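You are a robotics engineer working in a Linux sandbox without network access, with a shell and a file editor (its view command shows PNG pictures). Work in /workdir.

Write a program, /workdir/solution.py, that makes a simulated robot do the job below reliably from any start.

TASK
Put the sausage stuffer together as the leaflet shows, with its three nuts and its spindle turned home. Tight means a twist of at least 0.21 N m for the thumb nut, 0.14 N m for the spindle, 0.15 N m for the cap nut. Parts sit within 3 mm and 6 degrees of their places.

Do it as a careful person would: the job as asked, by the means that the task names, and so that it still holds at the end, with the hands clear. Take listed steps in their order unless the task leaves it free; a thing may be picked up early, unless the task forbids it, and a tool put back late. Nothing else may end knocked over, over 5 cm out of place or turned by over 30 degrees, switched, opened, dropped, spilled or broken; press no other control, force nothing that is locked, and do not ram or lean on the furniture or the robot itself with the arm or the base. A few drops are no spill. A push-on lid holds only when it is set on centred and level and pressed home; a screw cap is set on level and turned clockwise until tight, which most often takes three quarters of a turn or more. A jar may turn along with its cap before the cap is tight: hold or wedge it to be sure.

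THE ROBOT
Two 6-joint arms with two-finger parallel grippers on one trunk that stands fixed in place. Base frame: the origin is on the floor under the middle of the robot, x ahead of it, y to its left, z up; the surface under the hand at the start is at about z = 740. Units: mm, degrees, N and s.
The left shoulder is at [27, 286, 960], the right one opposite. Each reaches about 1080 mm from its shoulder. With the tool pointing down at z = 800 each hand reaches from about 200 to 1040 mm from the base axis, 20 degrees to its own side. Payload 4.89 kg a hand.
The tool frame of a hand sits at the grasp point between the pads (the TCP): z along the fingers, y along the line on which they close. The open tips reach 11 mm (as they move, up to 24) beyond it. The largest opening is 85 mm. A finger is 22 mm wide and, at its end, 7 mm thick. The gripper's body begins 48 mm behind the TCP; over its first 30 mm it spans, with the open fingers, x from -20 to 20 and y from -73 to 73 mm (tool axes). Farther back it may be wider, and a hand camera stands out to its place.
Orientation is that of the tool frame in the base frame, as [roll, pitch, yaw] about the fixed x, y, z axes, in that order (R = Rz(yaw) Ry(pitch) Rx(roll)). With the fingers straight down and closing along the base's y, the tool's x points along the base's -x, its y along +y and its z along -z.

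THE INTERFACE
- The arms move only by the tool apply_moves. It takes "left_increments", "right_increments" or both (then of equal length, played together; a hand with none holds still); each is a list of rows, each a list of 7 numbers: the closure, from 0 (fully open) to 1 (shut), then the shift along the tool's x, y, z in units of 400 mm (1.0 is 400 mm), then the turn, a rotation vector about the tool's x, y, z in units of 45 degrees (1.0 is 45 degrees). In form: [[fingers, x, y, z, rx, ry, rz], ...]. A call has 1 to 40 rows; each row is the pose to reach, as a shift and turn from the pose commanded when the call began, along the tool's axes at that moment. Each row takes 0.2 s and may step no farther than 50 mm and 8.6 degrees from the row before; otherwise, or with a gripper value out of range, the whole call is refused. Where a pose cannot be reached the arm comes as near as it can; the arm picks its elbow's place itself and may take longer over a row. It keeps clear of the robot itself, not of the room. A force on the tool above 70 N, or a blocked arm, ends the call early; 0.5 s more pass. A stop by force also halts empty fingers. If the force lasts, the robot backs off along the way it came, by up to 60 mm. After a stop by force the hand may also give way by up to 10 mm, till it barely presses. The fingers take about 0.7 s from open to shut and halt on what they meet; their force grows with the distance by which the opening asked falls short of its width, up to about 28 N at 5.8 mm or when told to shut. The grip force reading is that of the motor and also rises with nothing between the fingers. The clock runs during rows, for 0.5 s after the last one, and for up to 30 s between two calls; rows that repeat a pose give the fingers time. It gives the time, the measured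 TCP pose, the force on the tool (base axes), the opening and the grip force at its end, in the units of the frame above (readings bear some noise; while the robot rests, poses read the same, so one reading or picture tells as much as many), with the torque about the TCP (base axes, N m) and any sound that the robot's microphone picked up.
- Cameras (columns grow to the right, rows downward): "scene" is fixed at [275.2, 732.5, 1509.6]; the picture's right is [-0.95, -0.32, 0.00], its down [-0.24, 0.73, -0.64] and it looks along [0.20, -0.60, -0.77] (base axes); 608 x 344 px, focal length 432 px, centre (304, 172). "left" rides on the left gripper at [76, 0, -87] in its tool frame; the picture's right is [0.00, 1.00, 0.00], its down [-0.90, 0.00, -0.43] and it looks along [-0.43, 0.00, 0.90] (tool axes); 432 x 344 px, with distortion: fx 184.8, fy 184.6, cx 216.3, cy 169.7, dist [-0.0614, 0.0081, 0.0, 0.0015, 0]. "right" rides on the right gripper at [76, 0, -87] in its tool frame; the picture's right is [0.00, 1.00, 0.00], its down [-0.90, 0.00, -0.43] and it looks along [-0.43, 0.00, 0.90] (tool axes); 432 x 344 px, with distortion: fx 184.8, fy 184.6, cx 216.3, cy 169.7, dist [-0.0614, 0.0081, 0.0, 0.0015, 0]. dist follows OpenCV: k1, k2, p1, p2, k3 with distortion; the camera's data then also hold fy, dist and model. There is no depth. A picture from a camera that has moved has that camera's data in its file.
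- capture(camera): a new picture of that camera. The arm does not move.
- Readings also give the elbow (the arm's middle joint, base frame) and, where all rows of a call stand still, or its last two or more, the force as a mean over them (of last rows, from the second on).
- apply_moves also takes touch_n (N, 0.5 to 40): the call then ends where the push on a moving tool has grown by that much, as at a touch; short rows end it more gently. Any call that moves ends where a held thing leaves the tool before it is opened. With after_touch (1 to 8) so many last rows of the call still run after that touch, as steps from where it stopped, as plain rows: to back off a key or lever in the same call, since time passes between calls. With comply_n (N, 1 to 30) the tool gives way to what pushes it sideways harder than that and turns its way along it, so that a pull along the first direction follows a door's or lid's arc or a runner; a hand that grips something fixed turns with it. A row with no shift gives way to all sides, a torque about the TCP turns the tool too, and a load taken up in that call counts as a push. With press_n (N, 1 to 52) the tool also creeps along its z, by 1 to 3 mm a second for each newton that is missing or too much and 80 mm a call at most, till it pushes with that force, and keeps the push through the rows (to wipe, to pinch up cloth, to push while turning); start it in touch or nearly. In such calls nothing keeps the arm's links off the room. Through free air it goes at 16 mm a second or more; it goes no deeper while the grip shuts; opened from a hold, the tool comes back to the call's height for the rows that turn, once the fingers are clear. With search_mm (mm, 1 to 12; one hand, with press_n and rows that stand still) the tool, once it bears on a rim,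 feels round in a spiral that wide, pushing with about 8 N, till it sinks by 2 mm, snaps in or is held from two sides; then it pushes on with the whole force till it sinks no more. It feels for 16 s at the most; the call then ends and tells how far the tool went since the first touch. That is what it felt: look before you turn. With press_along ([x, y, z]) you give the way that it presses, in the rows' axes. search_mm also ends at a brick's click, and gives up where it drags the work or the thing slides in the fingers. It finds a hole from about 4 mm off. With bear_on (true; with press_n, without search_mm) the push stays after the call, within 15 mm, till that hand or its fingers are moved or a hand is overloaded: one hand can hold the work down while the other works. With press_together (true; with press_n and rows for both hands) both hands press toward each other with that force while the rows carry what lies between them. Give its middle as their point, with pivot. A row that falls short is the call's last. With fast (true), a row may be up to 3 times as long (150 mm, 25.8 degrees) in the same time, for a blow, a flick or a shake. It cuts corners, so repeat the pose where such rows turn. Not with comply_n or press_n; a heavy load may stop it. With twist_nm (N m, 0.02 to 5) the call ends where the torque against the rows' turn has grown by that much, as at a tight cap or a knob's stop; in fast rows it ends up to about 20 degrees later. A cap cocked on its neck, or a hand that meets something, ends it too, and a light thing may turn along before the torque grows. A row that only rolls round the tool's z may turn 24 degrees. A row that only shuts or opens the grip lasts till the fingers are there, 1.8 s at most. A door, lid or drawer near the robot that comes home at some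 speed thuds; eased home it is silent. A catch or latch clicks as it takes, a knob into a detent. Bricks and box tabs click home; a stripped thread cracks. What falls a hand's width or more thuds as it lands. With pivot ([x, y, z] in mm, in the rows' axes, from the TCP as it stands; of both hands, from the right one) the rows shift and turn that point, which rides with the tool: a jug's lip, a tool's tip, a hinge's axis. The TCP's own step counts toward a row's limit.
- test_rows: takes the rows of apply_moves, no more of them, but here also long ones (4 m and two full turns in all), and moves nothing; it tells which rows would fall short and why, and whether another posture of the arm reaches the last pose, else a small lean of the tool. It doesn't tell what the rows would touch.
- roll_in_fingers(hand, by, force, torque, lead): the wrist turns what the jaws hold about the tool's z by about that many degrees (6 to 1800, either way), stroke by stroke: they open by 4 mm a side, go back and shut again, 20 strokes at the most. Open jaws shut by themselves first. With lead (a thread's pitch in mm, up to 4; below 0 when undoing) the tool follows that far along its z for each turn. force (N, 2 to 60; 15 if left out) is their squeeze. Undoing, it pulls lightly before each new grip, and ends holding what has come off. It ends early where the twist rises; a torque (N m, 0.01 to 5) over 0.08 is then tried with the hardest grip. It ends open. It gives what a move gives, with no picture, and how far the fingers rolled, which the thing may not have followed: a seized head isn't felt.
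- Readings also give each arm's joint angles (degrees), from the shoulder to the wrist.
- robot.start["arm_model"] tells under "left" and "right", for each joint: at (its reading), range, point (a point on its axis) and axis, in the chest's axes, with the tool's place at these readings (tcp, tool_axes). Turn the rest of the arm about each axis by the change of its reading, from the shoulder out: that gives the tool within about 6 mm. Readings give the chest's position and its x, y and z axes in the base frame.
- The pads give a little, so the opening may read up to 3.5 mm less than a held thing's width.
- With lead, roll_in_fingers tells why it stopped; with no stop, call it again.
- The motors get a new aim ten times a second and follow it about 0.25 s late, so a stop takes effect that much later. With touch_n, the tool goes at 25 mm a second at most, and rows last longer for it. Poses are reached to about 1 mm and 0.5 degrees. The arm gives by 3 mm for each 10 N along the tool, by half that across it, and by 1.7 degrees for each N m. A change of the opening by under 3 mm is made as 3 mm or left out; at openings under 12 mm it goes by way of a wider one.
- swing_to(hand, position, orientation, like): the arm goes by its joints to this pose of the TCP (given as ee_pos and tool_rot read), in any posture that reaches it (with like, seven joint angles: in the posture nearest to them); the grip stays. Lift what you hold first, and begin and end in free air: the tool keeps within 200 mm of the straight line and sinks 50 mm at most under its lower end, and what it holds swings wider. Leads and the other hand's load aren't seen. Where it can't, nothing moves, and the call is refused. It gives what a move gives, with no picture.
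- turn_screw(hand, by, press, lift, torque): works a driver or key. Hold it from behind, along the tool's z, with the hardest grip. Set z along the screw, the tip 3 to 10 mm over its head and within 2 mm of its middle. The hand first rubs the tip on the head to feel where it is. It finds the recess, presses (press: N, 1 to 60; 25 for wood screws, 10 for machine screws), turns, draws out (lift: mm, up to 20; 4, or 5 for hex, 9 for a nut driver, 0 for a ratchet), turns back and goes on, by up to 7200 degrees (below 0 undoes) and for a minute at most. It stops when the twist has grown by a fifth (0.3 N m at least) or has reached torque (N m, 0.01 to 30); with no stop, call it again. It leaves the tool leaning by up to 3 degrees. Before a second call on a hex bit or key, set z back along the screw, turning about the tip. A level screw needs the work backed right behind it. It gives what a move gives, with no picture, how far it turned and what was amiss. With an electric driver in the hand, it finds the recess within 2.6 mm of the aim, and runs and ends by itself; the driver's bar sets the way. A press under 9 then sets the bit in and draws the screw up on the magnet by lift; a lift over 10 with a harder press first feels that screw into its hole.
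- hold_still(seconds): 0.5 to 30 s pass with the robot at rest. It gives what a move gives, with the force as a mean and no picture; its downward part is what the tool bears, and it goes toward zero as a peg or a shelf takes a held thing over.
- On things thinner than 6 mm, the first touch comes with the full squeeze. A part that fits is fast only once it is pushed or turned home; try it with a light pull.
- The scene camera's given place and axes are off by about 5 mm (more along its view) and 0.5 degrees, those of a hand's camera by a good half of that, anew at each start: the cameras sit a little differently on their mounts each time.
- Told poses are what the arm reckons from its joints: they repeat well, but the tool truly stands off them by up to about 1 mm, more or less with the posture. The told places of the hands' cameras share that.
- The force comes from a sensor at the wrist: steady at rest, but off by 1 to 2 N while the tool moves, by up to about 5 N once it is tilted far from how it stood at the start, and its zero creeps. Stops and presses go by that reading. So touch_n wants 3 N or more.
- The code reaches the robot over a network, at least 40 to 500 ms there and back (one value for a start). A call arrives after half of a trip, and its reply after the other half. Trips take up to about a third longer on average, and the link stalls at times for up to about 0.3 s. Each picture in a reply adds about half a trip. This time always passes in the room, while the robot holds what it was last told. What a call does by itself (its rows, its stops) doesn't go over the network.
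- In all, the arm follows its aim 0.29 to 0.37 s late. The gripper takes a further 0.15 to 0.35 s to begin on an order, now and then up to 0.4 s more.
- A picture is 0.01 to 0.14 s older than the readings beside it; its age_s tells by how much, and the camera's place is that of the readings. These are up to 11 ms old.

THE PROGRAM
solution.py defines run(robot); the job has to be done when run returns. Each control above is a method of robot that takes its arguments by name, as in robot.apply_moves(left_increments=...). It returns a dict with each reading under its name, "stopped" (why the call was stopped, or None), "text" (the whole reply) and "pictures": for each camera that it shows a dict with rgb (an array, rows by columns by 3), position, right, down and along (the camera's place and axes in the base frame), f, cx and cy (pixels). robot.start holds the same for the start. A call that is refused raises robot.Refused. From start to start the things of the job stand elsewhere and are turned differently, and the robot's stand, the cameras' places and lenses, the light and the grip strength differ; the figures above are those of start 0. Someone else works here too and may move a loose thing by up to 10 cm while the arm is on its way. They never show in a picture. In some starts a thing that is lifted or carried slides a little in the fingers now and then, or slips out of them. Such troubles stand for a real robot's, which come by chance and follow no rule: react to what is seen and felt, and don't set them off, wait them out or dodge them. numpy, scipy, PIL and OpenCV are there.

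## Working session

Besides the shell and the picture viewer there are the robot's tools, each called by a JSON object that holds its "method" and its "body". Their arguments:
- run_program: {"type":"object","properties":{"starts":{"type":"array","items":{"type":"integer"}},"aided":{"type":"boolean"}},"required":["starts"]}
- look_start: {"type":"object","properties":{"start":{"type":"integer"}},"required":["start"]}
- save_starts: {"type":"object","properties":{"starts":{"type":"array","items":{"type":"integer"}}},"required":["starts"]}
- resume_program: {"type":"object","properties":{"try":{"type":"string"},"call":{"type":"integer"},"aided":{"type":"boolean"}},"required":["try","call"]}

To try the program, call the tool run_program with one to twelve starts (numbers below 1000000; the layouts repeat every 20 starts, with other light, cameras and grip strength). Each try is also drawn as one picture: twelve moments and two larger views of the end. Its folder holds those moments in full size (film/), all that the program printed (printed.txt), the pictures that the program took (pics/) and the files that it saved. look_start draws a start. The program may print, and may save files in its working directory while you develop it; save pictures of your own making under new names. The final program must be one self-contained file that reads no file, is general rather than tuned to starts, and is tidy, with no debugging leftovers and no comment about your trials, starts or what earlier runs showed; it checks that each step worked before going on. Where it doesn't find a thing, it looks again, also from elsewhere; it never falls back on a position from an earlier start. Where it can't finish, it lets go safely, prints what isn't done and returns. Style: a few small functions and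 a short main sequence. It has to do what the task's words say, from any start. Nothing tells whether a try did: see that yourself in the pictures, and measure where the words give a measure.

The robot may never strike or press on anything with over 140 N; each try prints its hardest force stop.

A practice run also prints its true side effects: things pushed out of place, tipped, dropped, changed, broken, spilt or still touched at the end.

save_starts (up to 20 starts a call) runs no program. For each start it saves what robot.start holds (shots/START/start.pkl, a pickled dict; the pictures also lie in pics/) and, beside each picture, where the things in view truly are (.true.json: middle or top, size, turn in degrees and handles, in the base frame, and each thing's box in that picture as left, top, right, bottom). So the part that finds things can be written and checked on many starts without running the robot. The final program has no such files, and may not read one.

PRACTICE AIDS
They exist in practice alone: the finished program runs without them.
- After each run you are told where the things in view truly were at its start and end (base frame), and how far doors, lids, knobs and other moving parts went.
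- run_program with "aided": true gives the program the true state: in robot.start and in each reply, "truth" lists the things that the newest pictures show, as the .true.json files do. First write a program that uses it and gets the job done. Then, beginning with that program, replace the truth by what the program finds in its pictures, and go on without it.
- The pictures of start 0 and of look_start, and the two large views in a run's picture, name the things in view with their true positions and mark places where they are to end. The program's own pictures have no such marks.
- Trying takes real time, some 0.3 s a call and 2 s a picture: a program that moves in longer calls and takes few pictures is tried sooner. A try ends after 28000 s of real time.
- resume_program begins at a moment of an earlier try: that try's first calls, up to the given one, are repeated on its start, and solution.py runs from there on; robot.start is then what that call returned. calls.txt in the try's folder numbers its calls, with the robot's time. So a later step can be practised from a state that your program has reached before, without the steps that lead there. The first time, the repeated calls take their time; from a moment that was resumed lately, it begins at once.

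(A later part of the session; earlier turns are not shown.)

{"method": "run_program", "body": {"starts": [112,113,114,115,116,117,118,119,120,121,122,123], "aided": false}}

```text
start 112: the program ran to its end; ended at 1830 s after 454 calls; force stops 0; side effects: none; picture: runs/040_start112/film.png
truly, at the start (base frame, mm): stuffer stand middle [467.0, 81.0, 833.0], turned -97.0 degrees; sealing ring middle [339.0, 439.0, 754.0], turned -87.0 degrees; filled barrel middle [464.0, 437.0, 786.0], turned 43.0 degrees; piston middle [335.0, -115.0, 763.0], turned -90.0 degrees; barrel cover middle [525.0, -117.0, 755.0], turned -90.0 degrees; yoke middle [475.0, -277.0, 752.0], turned 0.0 degrees; hand grip middle [428.0, -111.0, 752.0], turned -90.0 degrees; stuffing tube middle [483.0, 322.0, 764.0], turned -87.0 degrees; locking clip middle [345.0, 314.0, 773.0], turned -87.0 degrees; thumb nut middle [481.0, -224.0, 750.0], turned -146.0 degrees; thumb nut middle [356.0, -282.0, 750.0], turned 129.0 degrees; spindle middle [399.0, -230.0, 756.0], turned -3.0 degrees; cap nut middle [312.0, -215.0, 752.0], turned 43.0 degrees; salt shaker middle [700.0, -670.0, 898.0], turned -90.0 degrees; sausage stuffer leaflet middle [723.0, 115.0, 873.0], turned -91.0 degrees; shaker tray middle [790.0, -740.0, 874.0], turned -90.0 degrees
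truly, at the end (base frame, mm): stuffer stand middle [467.0, 81.0, 833.0], turned -97.0 degrees; filled barrel middle [484.0, 79.0, 839.0], turned -18.0 degrees; barrel cover middle [484.0, 78.0, 887.0], turned -70.0 degrees; yoke middle [484.0, 79.0, 906.0], turned 83.0 degrees; hand grip middle [484.0, 79.0, 971.0], turned -86.0 degrees; stuffing tube middle [388.0, 89.0, 771.0], turned -96.0 degrees; locking clip middle [407.0, 87.0, 783.0], turned 83.0 degrees; thumb nut middle [476.0, 13.0, 921.0], turned -128.0 degrees; thumb nut middle [492.0, 144.0, 921.0], turned 161.0 degrees; spindle middle [484.0, 79.0, 940.0], turned -86.0 degrees; cap nut middle [484.0, 79.0, 988.0], turned 63.0 degrees; spindle tray middle [430.0, -185.0, 753.0], turned -90.0 degrees; barrel tray middle [427.0, 383.0, 752.0], turned -87.0 degrees
The sausage stuffer is put together.

start 113: the program ran to its end; ended at 1578 s after 469 calls; force stops 0; side effects: none; picture: runs/040_start113/film.png
truly, at the start (base frame, mm): stuffer stand middle [589.0, 36.0, 833.0], turned -23.0 degrees; sealing ring middle [487.0, 390.0, 754.0], turned -87.0 degrees; filled barrel middle [610.0, 393.0, 786.0], turned 27.0 degrees; piston middle [485.0, -165.0, 763.0], turned -90.0 degrees; barrel cover middle [675.0, -167.0, 755.0], turned -90.0 degrees; yoke middle [654.0, -339.0, 752.0], turned 1.0 degrees; hand grip middle [578.0, -161.0, 752.0], turned -90.0 degrees; stuffing tube middle [631.0, 272.0, 764.0], turned -87.0 degrees; locking clip middle [493.0, 265.0, 773.0], turned -87.0 degrees; thumb nut middle [543.0, -266.0, 750.0], turned 111.0 degrees; thumb nut middle [460.0, -333.0, 750.0], turned 20.0 degrees; spindle middle [412.0, -157.0, 758.0], turned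 178.0 degrees; cap nut middle [649.0, -245.0, 752.0], turned 42.0 degrees; spindle tray middle [580.0, -235.0, 753.0], turned -90.0 degrees; barrel tray middle [575.0, 334.0, 752.0], turned -87.0 degrees; sausage stuffer leaflet middle [871.0, 133.0, 873.0], turned -86.0 degrees
truly, at the end (base frame, mm): stuffer stand middle [589.0, 36.0, 833.0], turned -23.0 degrees; filled barrel middle [597.0, 52.0, 839.0], turned -10.0 degrees; barrel cover middle [598.0, 52.0, 887.0], turned -74.0 degrees; yoke middle [596.0, 53.0, 906.0], turned -24.0 degrees; hand grip middle [596.0, 52.0, 971.0], turned -79.0 degrees; stuffing tube middle [559.0, -36.0, 771.0], turned -23.0 degrees; locking clip middle [567.0, -19.0, 783.0], turned -23.0 degrees; thumb nut middle [657.0, 26.0, 921.0], turned 119.0 degrees; thumb nut middle [536.0, 78.0, 921.0], turned 85.0 degrees; spindle middle [596.0, 53.0, 940.0], turned -113.0 degrees; spindle tray middle [580.0, -235.0, 753.0], turned -90.0 degrees; barrel tray middle [575.0, 334.0, 752.0], turned -87.0 degrees
The sausage stuffer is put together.

start 114: the program ran to its end; ended at 1613 s after 447 calls; force stops 0; side effects: none; picture: runs/040_start114/film.png
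truly, at the start (base frame, mm): stuffer stand middle [442.0, 193.0, 833.0], turned 88.0 degrees; sealing ring middle [337.0, 544.0, 754.0], turned -90.0 degrees; filled barrel middle [485.0, 512.0, 786.0], turned -38.0 degrees; piston middle [335.0, -15.0, 763.0], turned -90.0 degrees; barrel cover middle [525.0, -17.0, 755.0], turned -90.0 degrees; yoke middle [436.0, -270.0, 748.0], turned -162.0 degrees; hand grip middle [428.0, -11.0, 752.0], turned -90.0 degrees; stuffing tube middle [490.0, 387.0, 757.0], turned -137.0 degrees; locking clip middle [337.0, 419.0, 773.0], turned -90.0 degrees; thumb nut middle [461.0, -109.0, 750.0], turned -158.0 degrees; thumb nut middle [354.0, -170.0, 750.0], turned -153.0 degrees; spindle middle [261.0, -108.0, 758.0], turned -174.0 degrees; cap nut middle [573.0, -107.0, 752.0], turned -33.0 degrees; sausage stuffer leaflet middle [718.0, 128.0, 873.0], turned -92.0 degrees; spindle tray middle [430.0, -85.0, 753.0], turned -90.0 degrees; barrel tray middle [422.0, 484.0, 752.0], turned -90.0 degrees
truly, at the end (base frame, mm): stuffer stand middle [442.0, 193.0, 833.0], turned 88.0 degrees; filled barrel middle [424.0, 193.0, 839.0], turned -99.0 degrees; barrel cover middle [425.0, 193.0, 887.0], turned -74.0 degrees; yoke middle [424.0, 194.0, 906.0], turned -92.0 degrees; hand grip middle [424.0, 193.0, 971.0], turned -78.0 degrees; stuffing tube middle [520.0, 191.0, 771.0], turned 89.0 degrees; locking clip middle [501.0, 191.0, 783.0], turned 88.0 degrees; thumb nut middle [426.0, 259.0, 921.0], turned -114.0 degrees; thumb nut middle [422.0, 127.0, 921.0], turned -136.0 degrees; spindle middle [424.0, 194.0, 940.0], turned -67.0 degrees; cap nut middle [424.0, 194.0, 988.0], turned 15.0 degrees; barrel tray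 middle [422.0, 484.0, 752.0], turned -90.0 degrees; salt shaker middle [700.0, -570.0, 898.0], turned -90.0 degrees; spindle tray middle [430.0, -85.0, 753.0], turned -90.0 degrees
The sausage stuffer is put together.

start 115: the program ran to its end; ended at 1636 s after 472 calls; force stops 0; side effects: none; picture: runs/040_start115/film.png
truly, at the start (base frame, mm): stuffer stand middle [458.0, 89.0, 833.0], turned -21.0 degrees; sealing ring middle [338.0, 434.0, 754.0], turned -93.0 degrees; filled barrel middle [447.0, 432.0, 786.0], turned -20.0 degrees; piston middle [320.0, -134.0, 763.0], turned -89.0 degrees; barrel cover middle [520.0, -133.0, 755.0], turned 1.0 degrees; yoke middle [463.0, -293.0, 752.0], turned 1.0 degrees; hand grip middle [413.0, -128.0, 752.0], turned -89.0 degrees; stuffing tube middle [487.0, 295.0, 757.0], turned 18.0 degrees; locking clip middle [331.0, 309.0, 773.0], turned -93.0 degrees; thumb nut middle [318.0, -212.0, 750.0], turned 6.0 degrees; thumb nut middle [303.0, -311.0, 750.0], turned -34.0 degrees; spindle middle [433.0, -231.0, 756.0], turned 38.0 degrees; cap nut middle [522.0, -222.0, 752.0], turned -89.0 degrees; sausage stuffer leaflet middle [710.0, 192.0, 873.0], turned -88.0 degrees; spindle tray middle [417.0, -202.0, 753.0], turned -89.0 degrees; barrel tray middle [419.0, 370.0, 752.0], turned -93.0 degrees
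truly, at the end (base frame, mm): stuffer stand middle [459.0, 90.0, 833.0], turned -21.0 degrees; filled barrel middle [464.0, 106.0, 839.0], turned -65.0 degrees; barrel cover middle [465.0, 105.0, 887.0], turned 22.0 degrees; yoke middle [465.0, 106.0, 906.0], turned -21.0 degrees; hand grip middle [464.0, 105.0, 971.0], turned -84.0 degrees; stuffing tube middle [431.0, 17.0, 771.0], turned -23.0 degrees; locking clip middle [437.0, 35.0, 783.0], turned 159.0 degrees; thumb nut middle [527.0, 83.0, 921.0], turned 12.0 degrees; thumb nut middle [403.0, 130.0, 921.0], turned 65.0 degrees; spindle middle [465.0, 106.0, 940.0], turned 165.0 degrees; cap nut middle [465.0, 106.0, 988.0], turned -61.0 degrees; spindle tray middle [417.0, -202.0, 753.0], turned -89.0 degrees; barrel tray middle [420.0, 370.0, 752.0], turned -93.0 degrees
The sausage stuffer is put together.

start 116: the program ran to its end; ended at 2194 s after 643 calls; force stops 0; side effects: none; picture: runs/040_start116/film.png
truly, at the start (base frame, mm): stuffer stand middle [461.0, 256.0, 833.0], turned -73.0 degrees; sealing ring middle [345.0, 585.0, 754.0], turned -90.0 degrees; filled barrel middle [475.0, 553.0, 786.0], turned -109.0 degrees; piston middle [325.0, 46.0, 763.0], turned -90.0 degrees; barrel cover middle [515.0, 44.0, 755.0], turned -90.0 degrees; yoke middle [467.0, -224.0, 748.0], turned 176.0 degrees; hand grip middle [418.0, 50.0, 752.0], turned -90.0 degrees; stuffing tube middle [483.0, 461.0, 764.0], turned -90.0 degrees; locking clip middle [345.0, 460.0, 773.0], turned -90.0 degrees; thumb nut middle [316.0, -49.0, 750.0], turned -90.0 degrees; thumb nut middle [284.0, -116.0, 750.0], turned -13.0 degrees; spindle middle [378.0, -54.0, 756.0],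 turned -174.0 degrees; cap nut middle [546.0, -31.0, 752.0], turned -50.0 degrees; sausage stuffer leaflet middle [723.0, 339.0, 873.0], turned -95.0 degrees; barrel tray middle [430.0, 525.0, 752.0], turned -90.0 degrees; spindle tray middle [421.0, -24.0, 753.0], turned -90.0 degrees
truly, at the end (base frame, mm): stuffer stand middle [463.0, 257.0, 833.0], turned -73.0 degrees; filled barrel middle [479.0, 261.0, 839.0], turned -153.0 degrees; barrel cover middle [479.0, 262.0, 887.0], turned -80.0 degrees; yoke middle [479.0, 262.0, 906.0], turned -73.0 degrees; hand grip middle [479.0, 262.0, 971.0], turned -86.0 degrees; stuffing tube middle [387.0, 234.0, 771.0], turned -74.0 degrees; locking clip middle [406.0, 239.0, 783.0], turned 107.0 degrees; thumb nut middle [499.0, 199.0, 921.0], turned -107.0 degrees; thumb nut middle [460.0, 325.0, 921.0], turned 29.0 degrees; spindle middle [479.0, 262.0, 940.0], turned -29.0 degrees; cap nut middle [479.0, 262.0, 988.0], turned -34.0 degrees; barrel tray middle [429.0, 525.0, 752.0], turned -90.0 degrees; salt shaker middle [700.0, -520.0, 898.0], turned -90.0 degrees
the barrel slipped out of the fingers
the spindle doesn't go into its seat
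The sausage stuffer is put together.

start 117: the program ran to its end; ended at 1721 s after 501 calls; force stops 0; side effects: none; picture: runs/040_start117/film.png
truly, at the start (base frame, mm): stuffer stand middle [415.0, 132.0, 833.0], turned -31.0 degrees; sealing ring middle [395.0, 485.0, 754.0], turned -90.0 degrees; filled barrel middle [570.0, 481.0, 786.0], turned -72.0 degrees; piston middle [385.0, -65.0, 763.0], turned -90.0 degrees; barrel cover middle [575.0, -67.0, 755.0], turned -90.0 degrees; yoke middle [525.0, -227.0, 752.0], turned 0.0 degrees; hand grip middle [478.0, -61.0, 752.0], turned -90.0 degrees; stuffing tube middle [533.0, 361.0, 764.0], turned -90.0 degrees; locking clip middle [395.0, 360.0, 773.0], turned -90.0 degrees; thumb nut middle [338.0, -137.0, 750.0], turned 149.0 degrees; thumb nut middle [375.0, -226.0, 750.0], turned -90.0 degrees; spindle middle [439.0, -164.0, 756.0], turned -68.0 degrees; cap nut middle [563.0, -142.0, 752.0], turned 17.0 degrees; sausage stuffer leaflet middle [766.0, 203.0, 873.0], turned -90.0 degrees; spindle tray middle [480.0, -135.0, 753.0], turned -90.0 degrees; barrel tray middle [480.0, 425.0, 752.0], turned -90.0 degrees
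truly, at the end (base frame, mm): stuffer stand middle [415.0, 133.0, 833.0], turned -32.0 degrees; filled barrel middle [424.0, 147.0, 839.0], turned -116.0 degrees; barrel cover middle [424.0, 147.0, 887.0], turned -79.0 degrees; yoke middle [425.0, 147.0, 906.0], turned -31.0 degrees; hand grip middle [425.0, 148.0, 971.0], turned -72.0 degrees; stuffing tube middle [374.0, 66.0, 771.0], turned -31.0 degrees; locking clip middle [384.0, 82.0, 783.0], turned 148.0 degrees; thumb nut middle [368.0, 182.0, 921.0], turned -172.0 degrees; thumb nut middle [481.0, 113.0, 921.0], turned -72.0 degrees; spindle middle [425.0, 147.0, 940.0], turned -117.0 degrees; cap nut middle [425.0, 147.0, 988.0], turned 43.0 degrees; barrel tray middle [480.0, 425.0, 752.0], turned -90.0 degrees; spindle tray middle [480.0, -135.0, 753.0], turned -90.0 degrees
The sausage stuffer is put together.

start 118: the program ran to its end; ended at 1645 s after 486 calls; force stops 0; side effects: none; picture: runs/040_start118/film.png
truly, at the start (base frame, mm): stuffer stand middle [621.0, 127.0, 833.0], turned 74.0 degrees; sealing ring middle [495.0, 485.0, 754.0], turned -90.0 degrees; filled barrel middle [640.0, 442.0, 786.0], turned -18.0 degrees; piston middle [482.0, -79.0, 763.0], turned -91.0 degrees; barrel cover middle [671.0, -85.0, 755.0], turned -91.0 degrees; yoke middle [619.0, -244.0, 752.0], turned -1.0 degrees; hand grip middle [575.0, -77.0, 752.0], turned -91.0 degrees; stuffing tube middle [658.0, 249.0, 753.0], turned -67.0 degrees; locking clip middle [495.0, 360.0, 773.0], turned -90.0 degrees; thumb nut middle [641.0, -167.0, 750.0], turned -2.0 degrees; thumb nut middle [498.0, -259.0, 750.0], turned -80.0 degrees; spindle middle [502.0, -157.0,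 756.0], turned 30.0 degrees; cap nut middle [703.0, -174.0, 752.0], turned -4.0 degrees; sausage stuffer leaflet middle [872.0, 82.0, 873.0], turned -87.0 degrees; barrel tray middle [580.0, 425.0, 752.0], turned -90.0 degrees; spindle tray middle [575.0, -151.0, 753.0], turned -91.0 degrees
truly, at the end (base frame, mm): stuffer stand middle [621.0, 127.0, 833.0], turned 74.0 degrees; filled barrel middle [604.0, 132.0, 839.0], turned -25.0 degrees; barrel cover middle [604.0, 132.0, 887.0], turned -67.0 degrees; yoke middle [604.0, 132.0, 906.0], turned 74.0 degrees; hand grip middle [604.0, 132.0, 971.0], turned -81.0 degrees; stuffing tube middle [696.0, 105.0, 771.0], turned -105.0 degrees; locking clip middle [678.0, 112.0, 783.0], turned -106.0 degrees; thumb nut middle [622.0, 195.0, 921.0], turned 97.0 degrees; thumb nut middle [586.0, 69.0, 921.0], turned -128.0 degrees; spindle middle [604.0, 132.0, 940.0], turned -44.0 degrees; cap nut middle [604.0, 132.0, 988.0], turned 18.0 degrees; barrel tray middle [580.0, 425.0, 752.0], turned -90.0 degrees; spindle tray middle [575.0, -151.0, 753.0], turned -91.0 degrees
The sausage stuffer is put together.

start 119: the program ran to its end; ended at 1528 s after 439 calls; force stops 0; side effects: none; picture: runs/040_start119/film.png
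truly, at the start (base frame, mm): stuffer stand middle [622.0, 142.0, 833.0], turned -72.0 degrees; sealing ring middle [496.0, 499.0, 754.0], turned -90.0 degrees; filled barrel middle [673.0, 496.0, 786.0], turned -125.0 degrees; piston middle [482.0, -79.0, 763.0], turned -95.0 degrees; barrel cover middle [671.0, -98.0, 755.0], turned -95.0 degrees; yoke middle [607.0, -253.0, 752.0], turned -5.0 degrees; hand grip middle [575.0, -83.0, 752.0], turned -95.0 degrees; stuffing tube middle [635.0, 375.0, 764.0], turned -90.0 degrees; locking clip middle [496.0, 374.0, 773.0], turned -90.0 degrees; thumb nut middle [464.0, -173.0, 750.0], turned -95.0 degrees; thumb nut middle [450.0, -231.0, 750.0], turned -143.0 degrees; spindle middle [570.0, -162.0, 793.0], turned -95.0 degrees; cap nut middle [619.0, -167.0, 752.0], turned -6.0 degrees; spindle tray middle [570.0, -157.0, 753.0], turned -95.0 degrees; barrel tray middle [581.0, 439.0, 752.0], turned -90.0 degrees; sausage stuffer leaflet middle [873.0, 178.0, 873.0], turned -90.0 degrees
truly, at the end (base frame, mm): stuffer stand middle [622.0, 142.0, 833.0], turned -72.0 degrees; filled barrel middle [638.0, 147.0, 839.0], turned -154.0 degrees; barrel cover middle [638.0, 147.0, 887.0], turned -65.0 degrees; yoke middle [638.0, 147.0, 906.0], turned 108.0 degrees; hand grip middle [638.0, 147.0, 971.0], turned -84.0 degrees; stuffing tube middle [547.0, 117.0, 771.0], turned -71.0 degrees; locking clip middle [565.0, 123.0, 783.0], turned 108.0 degrees; thumb nut middle [659.0, 84.0, 921.0], turned -115.0 degrees; thumb nut middle [618.0, 210.0, 921.0], turned -115.0 degrees; cap nut middle [638.0, 147.0, 988.0], turned 10.0 degrees; barrel tray middle [581.0, 439.0, 752.0], turned -90.0 degrees; spindle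 tray middle [570.0, -157.0, 753.0], turned -95.0 degrees
The sausage stuffer is put together.

start 120: the program ran to its end; ended at 1570 s after 425 calls; force stops 0; side effects: none; picture: runs/040_start120/film.png
truly, at the start (base frame, mm): stuffer stand middle [567.0, 107.0, 833.0], turned -19.0 degrees; sealing ring middle [495.0, 435.0, 754.0], turned -90.0 degrees; filled barrel middle [627.0, 414.0, 786.0], turned -166.0 degrees; piston middle [477.0, -126.0, 763.0], turned -89.0 degrees; barrel cover middle [667.0, -125.0, 755.0], turned -89.0 degrees; yoke middle [619.0, -286.0, 752.0], turned 1.0 degrees; hand grip middle [570.0, -121.0, 752.0], turned -89.0 degrees; stuffing tube middle [633.0, 311.0, 764.0], turned -90.0 degrees; locking clip middle [495.0, 310.0, 773.0], turned -90.0 degrees; thumb nut middle [623.0, -214.0, 750.0], turned 16.0 degrees; thumb nut middle [444.0, -251.0, 750.0], turned 88.0 degrees; spindle middle [573.0, -200.0, 793.0], turned -89.0 degrees; cap nut middle [678.0, -215.0, 752.0], turned -89.0 degrees; barrel tray middle [580.0, 375.0, 752.0], turned -90.0 degrees; sausage stuffer leaflet middle [865.0, 53.0, 873.0], turned -88.0 degrees; spindle tray middle [573.0, -195.0, 753.0], turned -89.0 degrees
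truly, at the end (base frame, mm): stuffer stand middle [567.0, 108.0, 833.0], turned -19.0 degrees; filled barrel middle [573.0, 125.0, 839.0], turned 170.0 degrees; barrel cover middle [574.0, 124.0, 887.0], turned -70.0 degrees; yoke middle [574.0, 124.0, 906.0], turned -19.0 degrees; hand grip middle [574.0, 124.0, 971.0], turned -68.0 degrees; stuffing tube middle [542.0, 34.0, 771.0], turned -19.0 degrees; locking clip middle [548.0, 52.0, 783.0], turned 161.0 degrees; thumb nut middle [511.0, 146.0, 921.0], turned 46.0 degrees; thumb nut middle [636.0, 102.0, 921.0], turned 103.0 degrees; spindle middle [574.0, 124.0, 940.0], turned -60.0 degrees; cap nut middle [574.0, 124.0, 988.0], turned -54.0 degrees; spindle tray middle [573.0, -195.0, 753.0], turned -89.0 degrees; barrel tray middle [580.0, 375.0, 752.0], turned -90.0 degrees
The sausage stuffer is put together.

start 121: the program ran to its end; ended at 1801 s after 528 calls; force stops 0; side effects: none; picture: runs/040_start121/film.png
truly, at the start (base frame, mm): stuffer stand middle [502.0, 184.0, 833.0], turned -73.0 degrees; sealing ring middle [435.0, 537.0, 754.0], turned -87.0 degrees; filled barrel middle [561.0, 515.0, 786.0], turned -106.0 degrees; piston middle [435.0, -15.0, 763.0], turned -90.0 degrees; barrel cover middle [625.0, -17.0, 755.0], turned -90.0 degrees; yoke middle [600.0, -252.0, 748.0], turned 174.0 degrees; hand grip middle [528.0, -11.0, 752.0], turned -90.0 degrees; stuffing tube middle [580.0, 421.0, 764.0], turned -87.0 degrees; locking clip middle [442.0, 413.0, 773.0], turned -87.0 degrees; thumb nut middle [447.0, -96.0, 750.0], turned -17.0 degrees; thumb nut middle [459.0, -184.0, 750.0], turned 24.0 degrees; spindle middle [662.0, -95.0, 759.0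], turned -177.0 degrees; cap nut middle [605.0, -116.0, 752.0], turned 162.0 degrees; sausage stuffer leaflet middle [814.0, 174.0, 873.0], turned -93.0 degrees; spindle tray middle [530.0, -85.0, 753.0], turned -90.0 degrees; barrel tray middle [523.0, 482.0, 752.0], turned -87.0 degrees
truly, at the end (base frame, mm): stuffer stand middle [502.0, 184.0, 833.0], turned -73.0 degrees; filled barrel middle [519.0, 189.0, 839.0], turned -141.0 degrees; barrel cover middle [519.0, 189.0, 887.0], turned -59.0 degrees; yoke middle [519.0, 190.0, 906.0], turned -73.0 degrees; hand grip middle [519.0, 190.0, 971.0], turned -84.0 degrees; stuffing tube middle [427.0, 160.0, 771.0], turned -72.0 degrees; locking clip middle [446.0, 166.0, 783.0], turned 107.0 degrees; thumb nut middle [500.0, 252.0, 921.0], turned -7.0 degrees; thumb nut middle [539.0, 126.0, 921.0], turned 7.0 degrees; spindle middle [519.0, 190.0, 940.0], turned -106.0 degrees; cap nut middle [519.0, 190.0, 988.0], turned 170.0 degrees; barrel tray middle [523.0, 482.0, 752.0], turned -87.0 degrees
the piston has been moved
The sausage stuffer is put together.

start 122: the program ran to its end; ended at 1550 s after 456 calls; force stops 0; side effects: none; picture: runs/040_start122/film.png
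truly, at the start (base frame, mm): stuffer stand middle [436.0, 59.0, 833.0], turned 24.0 degrees; sealing ring middle [345.0, 385.0, 754.0], turned -90.0 degrees; filled barrel middle [500.0, 385.0, 786.0], turned -90.0 degrees; piston middle [323.0, -153.0, 763.0], turned -87.0 degrees; barrel cover middle [513.0, -144.0, 755.0], turned -87.0 degrees; yoke middle [472.0, -307.0, 752.0], turned 3.0 degrees; hand grip middle [416.0, -144.0, 752.0], turned -87.0 degrees; stuffing tube middle [495.0, 239.0, 757.0], turned -148.0 degrees; locking clip middle [345.0, 260.0, 773.0], turned -90.0 degrees; thumb nut middle [319.0, -249.0, 750.0], turned -87.0 degrees; thumb nut middle [344.0, -345.0, 750.0], turned 168.0 degrees; spindle middle [412.0, -255.0, 756.0], turned -100.0 degrees; cap nut middle [567.0, -226.0, 752.0], turned 138.0 degrees; sausage stuffer leaflet middle [723.0, 6.0, 873.0], turned -86.0 degrees; barrel tray middle [430.0, 325.0, 752.0], turned -90.0 degrees; spindle tray middle [422.0, -218.0, 753.0], turned -87.0 degrees
truly, at the end (base frame, mm): stuffer stand middle [436.0, 59.0, 833.0], turned 24.0 degrees; filled barrel middle [429.0, 74.0, 839.0], turned -124.0 degrees; barrel cover middle [429.0, 74.0, 887.0], turned -63.0 degrees; yoke middle [429.0, 76.0, 906.0], turned 24.0 degrees; hand grip middle [428.0, 75.0, 971.0], turned -78.0 degrees; stuffing tube middle [467.0, -13.0, 771.0], turned 23.0 degrees; locking clip middle [460.0, 5.0, 783.0], turned 24.0 degrees; thumb nut middle [489.0, 102.0, 921.0], turned -79.0 degrees; thumb nut middle [368.0, 48.0, 921.0], turned -71.0 degrees; spindle middle [429.0, 76.0, 940.0], turned -95.0 degrees; cap nut middle [429.0, 76.0, 988.0], turned 85.0 degrees; spindle tray middle [422.0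, -218.0, 753.0], turned -87.0 degrees; barrel tray middle [430.0, 325.0, 752.0], turned -90.0 degrees
The sausage stuffer is put together.

start 123: the program ran to its end; ended at 1680 s after 486 calls; force stops 0; side effects: none; picture: runs/040_start123/film.png
truly, at the start (base frame, mm): stuffer stand middle [604.0, 190.0, 833.0], turned -82.0 degrees; sealing ring middle [473.0, 546.0, 754.0], turned -83.0 degrees; filled barrel middle [583.0, 522.0, 786.0], turned 22.0 degrees; piston middle [476.0, -12.0, 763.0], turned -91.0 degrees; barrel cover middle [666.0, -16.0, 755.0], turned -91.0 degrees; yoke middle [614.0, -176.0, 752.0], turned -1.0 degrees; hand grip middle [569.0, -9.0, 752.0], turned -91.0 degrees; stuffing tube middle [643.0, 396.0, 761.0], turned 3.0 degrees; locking clip middle [489.0, 422.0, 773.0], turned -83.0 degrees; thumb nut middle [499.0, -113.0, 750.0], turned -64.0 degrees; thumb nut middle [497.0, -204.0, 750.0], turned 135.0 degrees; spindle middle [425.0, -81.0, 759.0], turned 12.0 degrees; cap nut middle [633.0, -118.0, 752.0], turned 128.0 degrees; barrel tray middle [565.0, 497.0, 752.0], turned -83.0 degrees; sausage stuffer leaflet middle [866.0, 215.0, 873.0], turned -92.0 degrees; spindle tray middle [571.0, -83.0, 753.0], turned -91.0 degrees
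truly, at the end (base frame, mm): stuffer stand middle [604.0, 189.0, 833.0], turned -82.0 degrees; filled barrel middle [621.0, 191.0, 839.0], turned -23.0 degrees; barrel cover middle [621.0, 191.0, 887.0], turned -76.0 degrees; yoke middle [621.0, 192.0, 906.0], turned 98.0 degrees; hand grip middle [621.0, 192.0, 971.0], turned -91.0 degrees; stuffing tube middle [526.0, 179.0, 771.0], turned -82.0 degrees; locking clip middle [545.0, 181.0, 783.0], turned 97.0 degrees; thumb nut middle [630.0, 126.0, 921.0], turned -59.0 degrees; thumb nut middle [612.0, 257.0, 921.0], turned 81.0 degrees; spindle middle [621.0, 192.0, 940.0], turned -51.0 degrees; cap nut middle [621.0, 192.0, 988.0], turned 137.0 degrees; barrel tray middle [565.0, 497.0, 752.0], turned -83.0 degrees
something is in the right hand's way
The sausage stuffer is put together.
```

```bash
cd /workdir && cp -r src tmp/src_040 && sed -n 420,800p solution.py
```

```text
    best = np.arange(len(pixels)), peaks.argmax(1)
    fine = (before[best] - after[best]) / (before[best] - 2 * here[best] + after[best] - 1e-9) / 8
    offset = steps[best[1]] + np.clip(fine, -0.25, 0.25)
    return pixels + normal * offset[:, None], normal, np.clip((peaks[best] - 0.015) / 0.04, 0, 1)


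def fit(solids, pose, views, spread, others=(), reaches=(5, 3, 2, 1.5), axes=np.eye(4), mount_spread=1e-3):
    """Moves the solids from `pose` till their edges lie on those in the views.

    `spread` is how far they may shift along and turn about `axes`. With a `mount_spread` the camera's
    seat on the hand is corrected too. Gives the pose and the share of the edges that were met.
    """
    pivot = shift(carry(pose, middle_of(solids)) - place_of(axes)) @ axes
    stiffness = 0.5 / np.hstack([spread, np.ones(6) * mount_spread]) ** 2
    change = np.zeros(12)

    def posed(x):
        return pivot @ shift(x[:3]) @ turn(x[3:6]) @ inverse(pivot) @ pose

    def misses(x):
        return np.hstack([
            ((view.pixels(carry(posed(x), points), view.mount + x[6:] - change[6:]) - found) * normal).sum(1)
            for view, points, found, normal in matches])

    for reach in reaches:
        matches, weights, clear = [], [], []
        for view in views:
            points, along, weight = visible_edges(view, moved(solids, posed(change)), others)
            if len(points):
                found, normal, clearness = nearest_edges(view, view.pixels(points), along, reach)
                matches.append((view, carry(inverse(posed(change)), points), found, normal))
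                weights, clear = np.hstack([weights, weight]), np.hstack([clear, clearness])
        if len(weights) < 12:
            return pose, 0.0
        miss, step = misses(change), np.zeros(12)
        slopes = np.column_stack([(misses(change + 0.01 * axis) - miss) / 0.01 if k < 1e5 else 0 * miss
                                  for axis, k in zip(np.eye(12), stiffness)])
        for width in (1.0, 0.7, 0.5, 0.4, 0.4, 0.4):
            trust = weights * clear / (1 + ((miss + slopes @ step) / (width * reach)) ** 2) ** 2
            step = -np.linalg.solve(slopes.T @ (slopes * trust[:, None]) + np.diag(stiffness),
                                    slopes.T @ (trust * miss) + stiffness * change)
        change = change + step
        views[0].mount += step[6:]
    met = clear * np.exp(-0.5 * ((miss + slopes @ step) / 0.7) ** 2)
    return posed(change), float(weights @ met / weights.sum())


def best_fit(solids, starts, views, spread, others=(), axes=np.eye(4)):
    """Fits from several starts; a pose has to fit the better the farther it is from the first of them."""
    fits = [fit(solids, start, views, spread, others, axes=axes) for start in starts]
    return max(fits, key=lambda entry: entry[1] - np.dot(apart(entry[0], starts[0]), [0.005, 0.008]))


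# ---------------------------------------------------------------- finding things on the table

def likeness(rgb, *colours):
    """How much each pixel looks like one of the colours, from 0 to 1."""
    usual, stray = np.reshape([COLOURS[colour] for colour in colours], (-1, 1, 1, 3, 2)).transpose(4, 0, 1, 2, 3)
    off = cv2.cvtColor(cv2.GaussianBlur(rgb.astype(np.float32) / 255, (0, 0), 0.6), cv2.COLOR_RGB2HSV) - usual
    off[..., 0] = (off[..., 0] + 180) % 360 - 180
    return (1 / (1 + np.square(np.square(off / stray)))).prod(-1).max(0).astype(np.float32)


def tint(name, pose, view, others):
    """How much the picture has the thing's colour where the thing should be."""
    solids = moved(SHAPES[name], pose)
    points = skin_of(solids)
    points = points[view.shows(points + unit(place_of(view.camera()) - points) * 5, [*solids, *others])]
    return view.sample(likeness(view.rgb, LOOKS[name][0]), view.pixels(points)[None]).mean() if len(points) else 0.0


def edge_field(image):
    """The edges of a picture as vectors at twice their angle, so that light or dark doesn't count."""
    image = cv2.GaussianBlur(image, (0, 0), 0.8)
    gx, gy = (np.atleast_3d(cv2.Sobel(image, cv2.CV_32F, *order)) / 8 for order in ((1, 0), (0, 1)))
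    field = np.dstack([(gx * gx - gy * gy).sum(2), 2 * (gx * gy).sum(2)])
    return field / (np.linalg.norm(field, axis=2, keepdims=True) + 0.02 ** 2)


def plane(xs, ys, z):
    return np.dstack([*np.meshgrid(xs, ys), np.full((len(ys), len(xs)), z)])


def from_above(views, grid, colour):
    """The views laid together on a level grid: maps of the edges, the colour, and the bare table or tray."""
    maps, weights = 0, 1e-9
    for view in views:
        pixels = view.pixels(grid)
        weight = view.sample(view.free, pixels) * (300 / np.linalg.norm(grid - place_of(view.camera()), axis=-1)) ** 4
        tints = np.dstack([likeness(view.rgb, colour), likeness(view.rgb, "wood", "blue", "green")])
        layers = np.dstack([edge_field(view.sample(view.smooth, pixels)), view.sample(tints, pixels)])
        maps, weights = maps + layers * weight[..., None], weights + weight[..., None]
    return cv2.split((maps / weights).astype(np.float32))


def match(maps, shadow):
    """How well a thing's shadow agrees with the maps, for each place in them."""
    edges = edge_field(shadow * 0.08)
    around = cv2.dilate(shadow, np.ones((7, 7))) - shadow
    outline = sum(cv2.filter2D(maps[k], -1, edges[..., k]) for k in (0, 1)) / np.linalg.norm(edges, axis=2).sum()
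    colour = cv2.filter2D(maps[2], -1, shadow / shadow.sum() - 0.7 * around / around.sum())
    bare = cv2.filter2D(maps[3], -1, around / around.sum())
    return (np.maximum(colour, 0) + 0.1) * (np.maximum(outline, 0) + 0.15) * np.minimum(bare * 2.5, 1)


def spot(name, views, area, count):
    """Rough poses of a thing by its colour and its outline from above, each with its score."""
    colour, rests = LOOKS[name]
    found = []
    for rest, level, period in rests:
        solids = moved(SHAPES[name], rest)
        radius = max(np.linalg.norm(solid.pose[:2, 3]) + solid.half.max() * 1.2 for solid in solids)
        cell = max(radius / 28, 1.4)
        half = int(radius / cell) + 5
        steps = np.arange(-half, half + 1) * cell
        depth = np.min([solid.distance(plane(steps, steps, z)) for solid in solids for z in np.arange(level, 0, -3)], 0)
        shadow = np.clip(0.5 - np.where(depth < 0, -cell, depth) / cell, 0, 1).astype(np.float32)
        grid = plane(*(np.arange(low, high, cell) for low, high in area.T), TABLE + level)
        maps, yaws = from_above(views, grid, colour), np.arange(-90, max(period, 5) - 90, 5.0)
        spins = [cv2.getRotationMatrix2D((half, half), -yaw, 1) for yaw in yaws]
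        scores = np.array([match(maps, cv2.warpAffine(shadow, spin, shadow.shape)) for spin in spins])
        for _ in range(count):
            k, row, column = np.unravel_index(scores.argmax(), scores.shape)
            found.append((float(scores.max()), shift(grid[row, column, :2], TABLE) @ turn(Z * yaws[k]) @ rest))
            alike = np.cos(np.radians(yaws - yaws[k]) * 360 / max(period, 5)) > -0.5
            scores[alike[:, None, None] & (np.linalg.norm(grid - grid[row, column], axis=-1) < radius * 0.7)] = 0
    return found


def recognise(name, views, area, others=(), count=3, rise=4):
    """The thing's likely poses within the area, fitted to the views, each with how sure it is, the surest first."""
    found = []
    for score, rough in spot(name, views, area, count):
        tilt = 6 if is_lying(rough) else 1e-3
        for pitch in (-7, 0, 7) if is_lying(rough) else (0,):
            middle = shift(middle_of(SHAPES[name]))
            start = rough @ middle @ turn(Y * pitch) @ inverse(middle)
            pose, quality = fit(SHAPES[name], start, views, [6, 6, max(rise, tilt * 0.7), tilt, tilt, 5], others)
            found.append((score * quality ** 3, pose))
    return sorted(found, key=lambda entry: -entry[0])


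# ---------------------------------------------------------------- moving an arm

class Arm:
    """One arm, moved to poses in the base frame, and the part that it holds."""

    def __init__(self, robot, side):
        self.robot, self.side, self.sign = robot, side, 1 if side == "left" else -1
        self.shoulder = np.array([60, 420 * self.sign, 900])
        self.mount, self.stand, self.failed = np.zeros(6), None, []
        self.closure, self.part, self.held, self.width = 0.0, None, None, None
        self.read(robot.start)
        self.parked = self.vacated = self.over([400, 100 + 480 * self.sign, TABLE + 330])

    def read(self, reply):
        self.pose = shift(reply[self.side + "_ee_pos"])
        self.pose[:3, :3] = Rotation.from_euler("xyz", reply[self.side + "_tool_rot"], degrees=True).as_matrix()
        self.aim = self.pose
        self.opening, self.force = reply[self.side + "_width"], np.array(reply[self.side + "_contact_force"])
        return reply

    def wrist(self, pose):
        """The pose's lean, its yaw, and the wrist's angle for it, which is 0 with the camera toward the arm."""
        lean = swing(-Z, pose[:3, 2])
        out = pose[:2, 3] - self.shoulder[:2]
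        middle = azimuth(out) + self.sign * np.degrees(np.arcsin(133 / max(np.linalg.norm(out), 140))) + 180
        angle = (azimuth((turn(-lean) @ pose)[:3, 0]) - middle + 180) % 360 - 180
        return lean, middle + angle, angle

    def room(self, pose):
        """How much nearer to the shoulder the elbow could still fold the wrist than the pose asks."""
        return np.linalg.norm(carry(pose, Z * -250) - self.shoulder) - 309

    def over(self, place, angle=0):
        """The pose with the fingers down at a place and the wrist at that angle."""
        _, yaw, now = self.wrist(downward(place, 0))
        return downward(place, yaw - now + angle)

    def path(self, goal):
        """Poses on a straight line to the goal that keep the wrist within its range."""
        (lean0, yaw0, _), (lean1, yaw1, _) = self.wrist(self.aim), self.wrist(goal)
        start, way = place_of(self.aim), place_of(goal) - place_of(self.aim)
        count = int(max(np.linalg.norm(way) / 40, (abs(yaw1 - yaw0) + np.linalg.norm(lean1 - lean0)) / 8)) + 1
        return [downward(start + way * t, yaw0 + (yaw1 - yaw0) * t, lean0 + (lean1 - lean0) * t)
                for t in np.arange(1, count + 1) / count]

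    def play(self, poses, **options):
        """Runs through the poses; gives what stopped the arm, if anything did."""
        steps = [inverse(self.aim) @ pose for pose in poses]
        rows = [[self.closure, *map(float, place_of(step) / 400), *map(float, turn_of(step) / 45)] for step in steps]
        reply = self.read(self.robot.apply_moves(**{self.side + "_increments": rows}, **options))
        if self.part and self.opening < self.width - 3:
            part, self.part = self.part, None
            raise Failed(f"the {part} slipped out of the fingers")
        return reply["stopped"] or ""

    def move(self, goal, rest=0, **options):
        """Goes straight to the goal; tells whether it got there without a touch."""
        poses = self.path(goal)
        while poses:
            batch, poses = poses[:18], poses[18:]
            if self.play(batch + ([] if poses else batch[-1:] * rest), **options):
                if options:
                    return False
                raise Failed(f"the {self.side} arm was stopped on its way")
            if apart(self.pose, batch[-1])[0] > 12:
                raise Failed(f"the {self.side} arm doesn't reach its aim")
            if poses or not rest:
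                self.aim = batch[-1]
        return True

    def slide(self, way, **options):
        return self.move(shift(way) @ self.aim, **options)

    def approach(self, goal):
        """Goes slowly to a goal near other things, and corrects what is left."""
        if not self.move(goal, touch_n=7):
            raise Failed(f"something is in the {self.side} hand's way")
        for _ in range(3):
            self.move(goal, rest=2)
            left = inverse(goal) @ self.pose
            if max(np.linalg.norm(place_of(left)), np.linalg.norm(turn_of(left))) < 0.35:
                break

    def press(self, way, force, poses=None, **options):
        """Pushes along a direction of the base frame."""
        along = (way @ self.aim[:3, :3]).tolist()
        return self.play(poses or [self.aim] * 3, press_n=force, press_along=along, **options)

    def fingers(self, opening):
        self.closure = float(np.clip(1 - opening / 85, 0, 1))
        self.play([self.aim] * 2)

    def let_go(self, play=7):
        self.part = None
        self.fingers(self.opening + 2 * play)

    def roll(self, degrees, pitch, torque):
        """Screws on what is between the jaws; gives how far the fingers rolled and why they stopped."""
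        reply = self.read(self.robot.roll_in_fingers(hand=self.side, by=degrees, lead=pitch, torque=torque))
        self.closure = float(np.clip(1 - self.opening / 85, 0, 1))
        return reply["fingers rolled"], reply["stopped"]

    def load(self):
        """The held part's solids, in the tool's frame."""
        return moved(SHAPES[self.part], self.held) if self.part else []

    def look(self):
        return View(self.robot.capture(camera=self.side)["pictures"][self.side], self.mount, self.pose, self.opening)


# ---------------------------------------------------------------- what is on the table

WORK_AREA = np.array([[140.0, -560.0], [900.0, 780.0]])
OVER_LOOSE_THINGS = TABLE + 120
LEVEL = [4, 4, 1e-3, 1e-3, 1e-3, 4]


class Bench:
    """The arms, the loose things as they were last seen, and the stand with what is built on it."""

    def __init__(self, robot):
        self.arms = Arm(robot, "left"), Arm(robot, "right")
        self.wanted = [name for name, _, _ in STEPS]
        self.built = list(SHAPES["stand"])
        self.loose, self.misses, self.surveys, self.top = [], [], 0, 0

    def other(self, arm):
        return self.arms[arm is self.arms[0]]

    def stuffer(self, arm):
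        return moved(self.built, arm.stand)

    def obstacles(self, arm):
        table = box(0, 1200, -900, 900, 0, TABLE)
        return [table, *self.stuffer(arm), *(solid for name, pose in self.loose for solid in moved(SHAPES[name], pose))]

    def floors(self):
        """The stand's plate and the trays' bottoms."""
        trays = [SHAPES[name][0].moved(pose) for name, pose in self.loose if "tray" in name]
        return [self.stuffer(self.arms[0])[0], *trays]

    def safe_height(self, arm):
        """The TCP's height at which the hand and its load pass over everything."""
        return TABLE + self.top + 25 + skin_of(finger_solids(arm.opening) + arm.load())[:, 2].max()

    def rise(self, arm):
        if arm.aim[2, 3] < self.safe_height(arm):
            arm.slide(Z * (self.safe_height(arm) - arm.aim[2, 3]))

    def travel(self, arm, goal):
        """Goes to the place over the goal at a safe height."""
        self.rise(arm)
        arm.move(shift(Z * max(self.safe_height(arm) - goal[2, 3], 0)) @ goal, rest=3)

    def park(self, arm):
        if apart(arm.pose, arm.parked)[0] > 10:
            self.travel(arm, arm.parked)

    def descend(self, arm, goal):
        """Goes to the goal, but no lower than over the loose things; by way of a safe height unless it is near."""
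        goal = shift(Z * max(OVER_LOOSE_THINGS - goal[2, 3], 0)) @ goal
        hand, things = skin_of(hand_solids(arm.opening) + arm.load()), self.stuffer(arm)
        if apart(arm.aim, goal)[0] > 60 or min(clearance(carry(pose, hand), things) for pose in arm.path(goal)) < 12:
            self.travel(arm, goal)
            if clearance(carry(goal, hand), things) < 12:
                return
            if not arm.move(goal, touch_n=7):
                raise Failed(f"something is in the {arm.side} hand's way")
        arm.move(goal, rest=3)

    def view(self, arm, place, angle):
        """A picture from a place, or from as little above it as the stand allows."""
        hand, goal = skin_of(hand_solids(arm.opening) + arm.load()), arm.over(place, angle)
        while clearance(carry(goal, hand), self.stuffer(arm)) < 12:
            goal = shift(Z * 15) @ goal
        self.descend(arm, goal)
        return arm.look()

    def overview(self, arm):
        """Four pictures of the arm's side of the table, from other places each time."""
        self.park(self.other(arm))
        dx, dy, yaw = ((50, 50, 205), (0, 0, 180), (-50, -50, 155))[self.surveys % 3]
        views = []
        for x, y in ((385, 360), (560, 360), (560, 140), (385, 140)):
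            self.travel(arm, downward([x + dx, 140 + y * arm.sign + dy, TABLE + 290], yaw))
            views.append(arm.look())
        return views

    def measure_stand(self, arm, views):
        """Finds the stand in the views, then takes its place and the camera's seat from straight above it."""
        guesses = [fit(self.built, pose, views, LEVEL) for _, pose in spot("stand", views, WORK_AREA, 3)]
        former, arm.stand = arm.stand, max(guesses, key=lambda guess: guess[1])[0]
        place = place_of(arm.stand) * [1, 1, 0] + Z * (self.safe_height(arm) + 10)
        views = [self.view(arm, place, angle) for angle in (-100, 0, 100)]
        arm.stand, quality = fit(self.built, arm.stand, views, LEVEL, reaches=(7, 5, 4, 3, 2, 1.5, 1.5),
                                 mount_spread=[4, 4, 6, 0.5, 0.5, 0.5])
        if quality < 0.3:
            arm.stand = former
            raise Failed("the stand wasn't found")

    def stand_in_place(self, arm, view, within):
        """Whether the view shows the stand where it was measured, within so many mm and degrees."""
        pose, quality = fit(self.built, arm.stand, [view], LEVEL, moved(arm.load(), view.tool))
        change = inverse(arm.stand) @ pose
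        return quality > 0.35 and np.linalg.norm([place_of(change), 2 * turn_of(change)]) < within

    def survey(self):
        """Looks over the whole table with both hands and notes the stand, the trays and the parts still wanted."""
        views = []
        self.surveys += 1
        for arm in self.arms[::-1]:
            arm.fingers(85)
            own = self.overview(arm)
            if arm.stand is None or not self.stand_in_place(arm, own[-1], 4.5):
                self.measure_stand(arm, own)
            views += own
        self.loose, taken = [], self.stuffer(self.arms[0])
        for name in LOOKS:
            count = 1 if "tray" in name else self.wanted.count(name)
            guesses = recognise(name, views, WORK_AREA, count=4, rise=1e-3) if count else []
            for sure, pose in sorted(guesses, key=lambda guess: -guess[0] * self.doubt(name, guess[1])):
                solids = moved(SHAPES[name], pose)
                if count and sure * self.doubt(name, pose) > 0.008 and clearance(middle_of(solids)[None], taken) > 4:
                    count -= 1
                    self.loose.append((name, pose @ turn(Z * 180 * ("tray" in name and pose[0, 0] < 0))))
                    taken = taken + solids * ("tray" not in name)

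    def doubt(self, name, pose):
        """A factor: 0 far from the trays and on the leaflet behind them, small where a closer look found nothing."""
        middle, floors = middle_of(moved(SHAPES[name], pose)), self.floors()
        near = "tray" in name or clearance(middle[None], floors, 200) < 130 and middle[0] < floors[-1].pose[0, 3] + 220
        return near * 0.3 ** sum(missed == name and apart(pose, place)[0] < 30 for missed, place in self.misses)

    def close_views(self, arm, name, pose):
        """Two pictures of a part from opposite sides, across it if it is long."""
        middle = middle_of(moved(SHAPES[name], pose))
        place = np.array([*middle[:2], max(OVER_LOOSE_THINGS, middle[2] + 100)])
        across = arm.wrist(downward(place, azimuth(pose[:3, 2]) + 90))[2] if is_lying(pose) else 90
        angles = np.clip([across % 180, across % 180 - 180], -150, 150)
```

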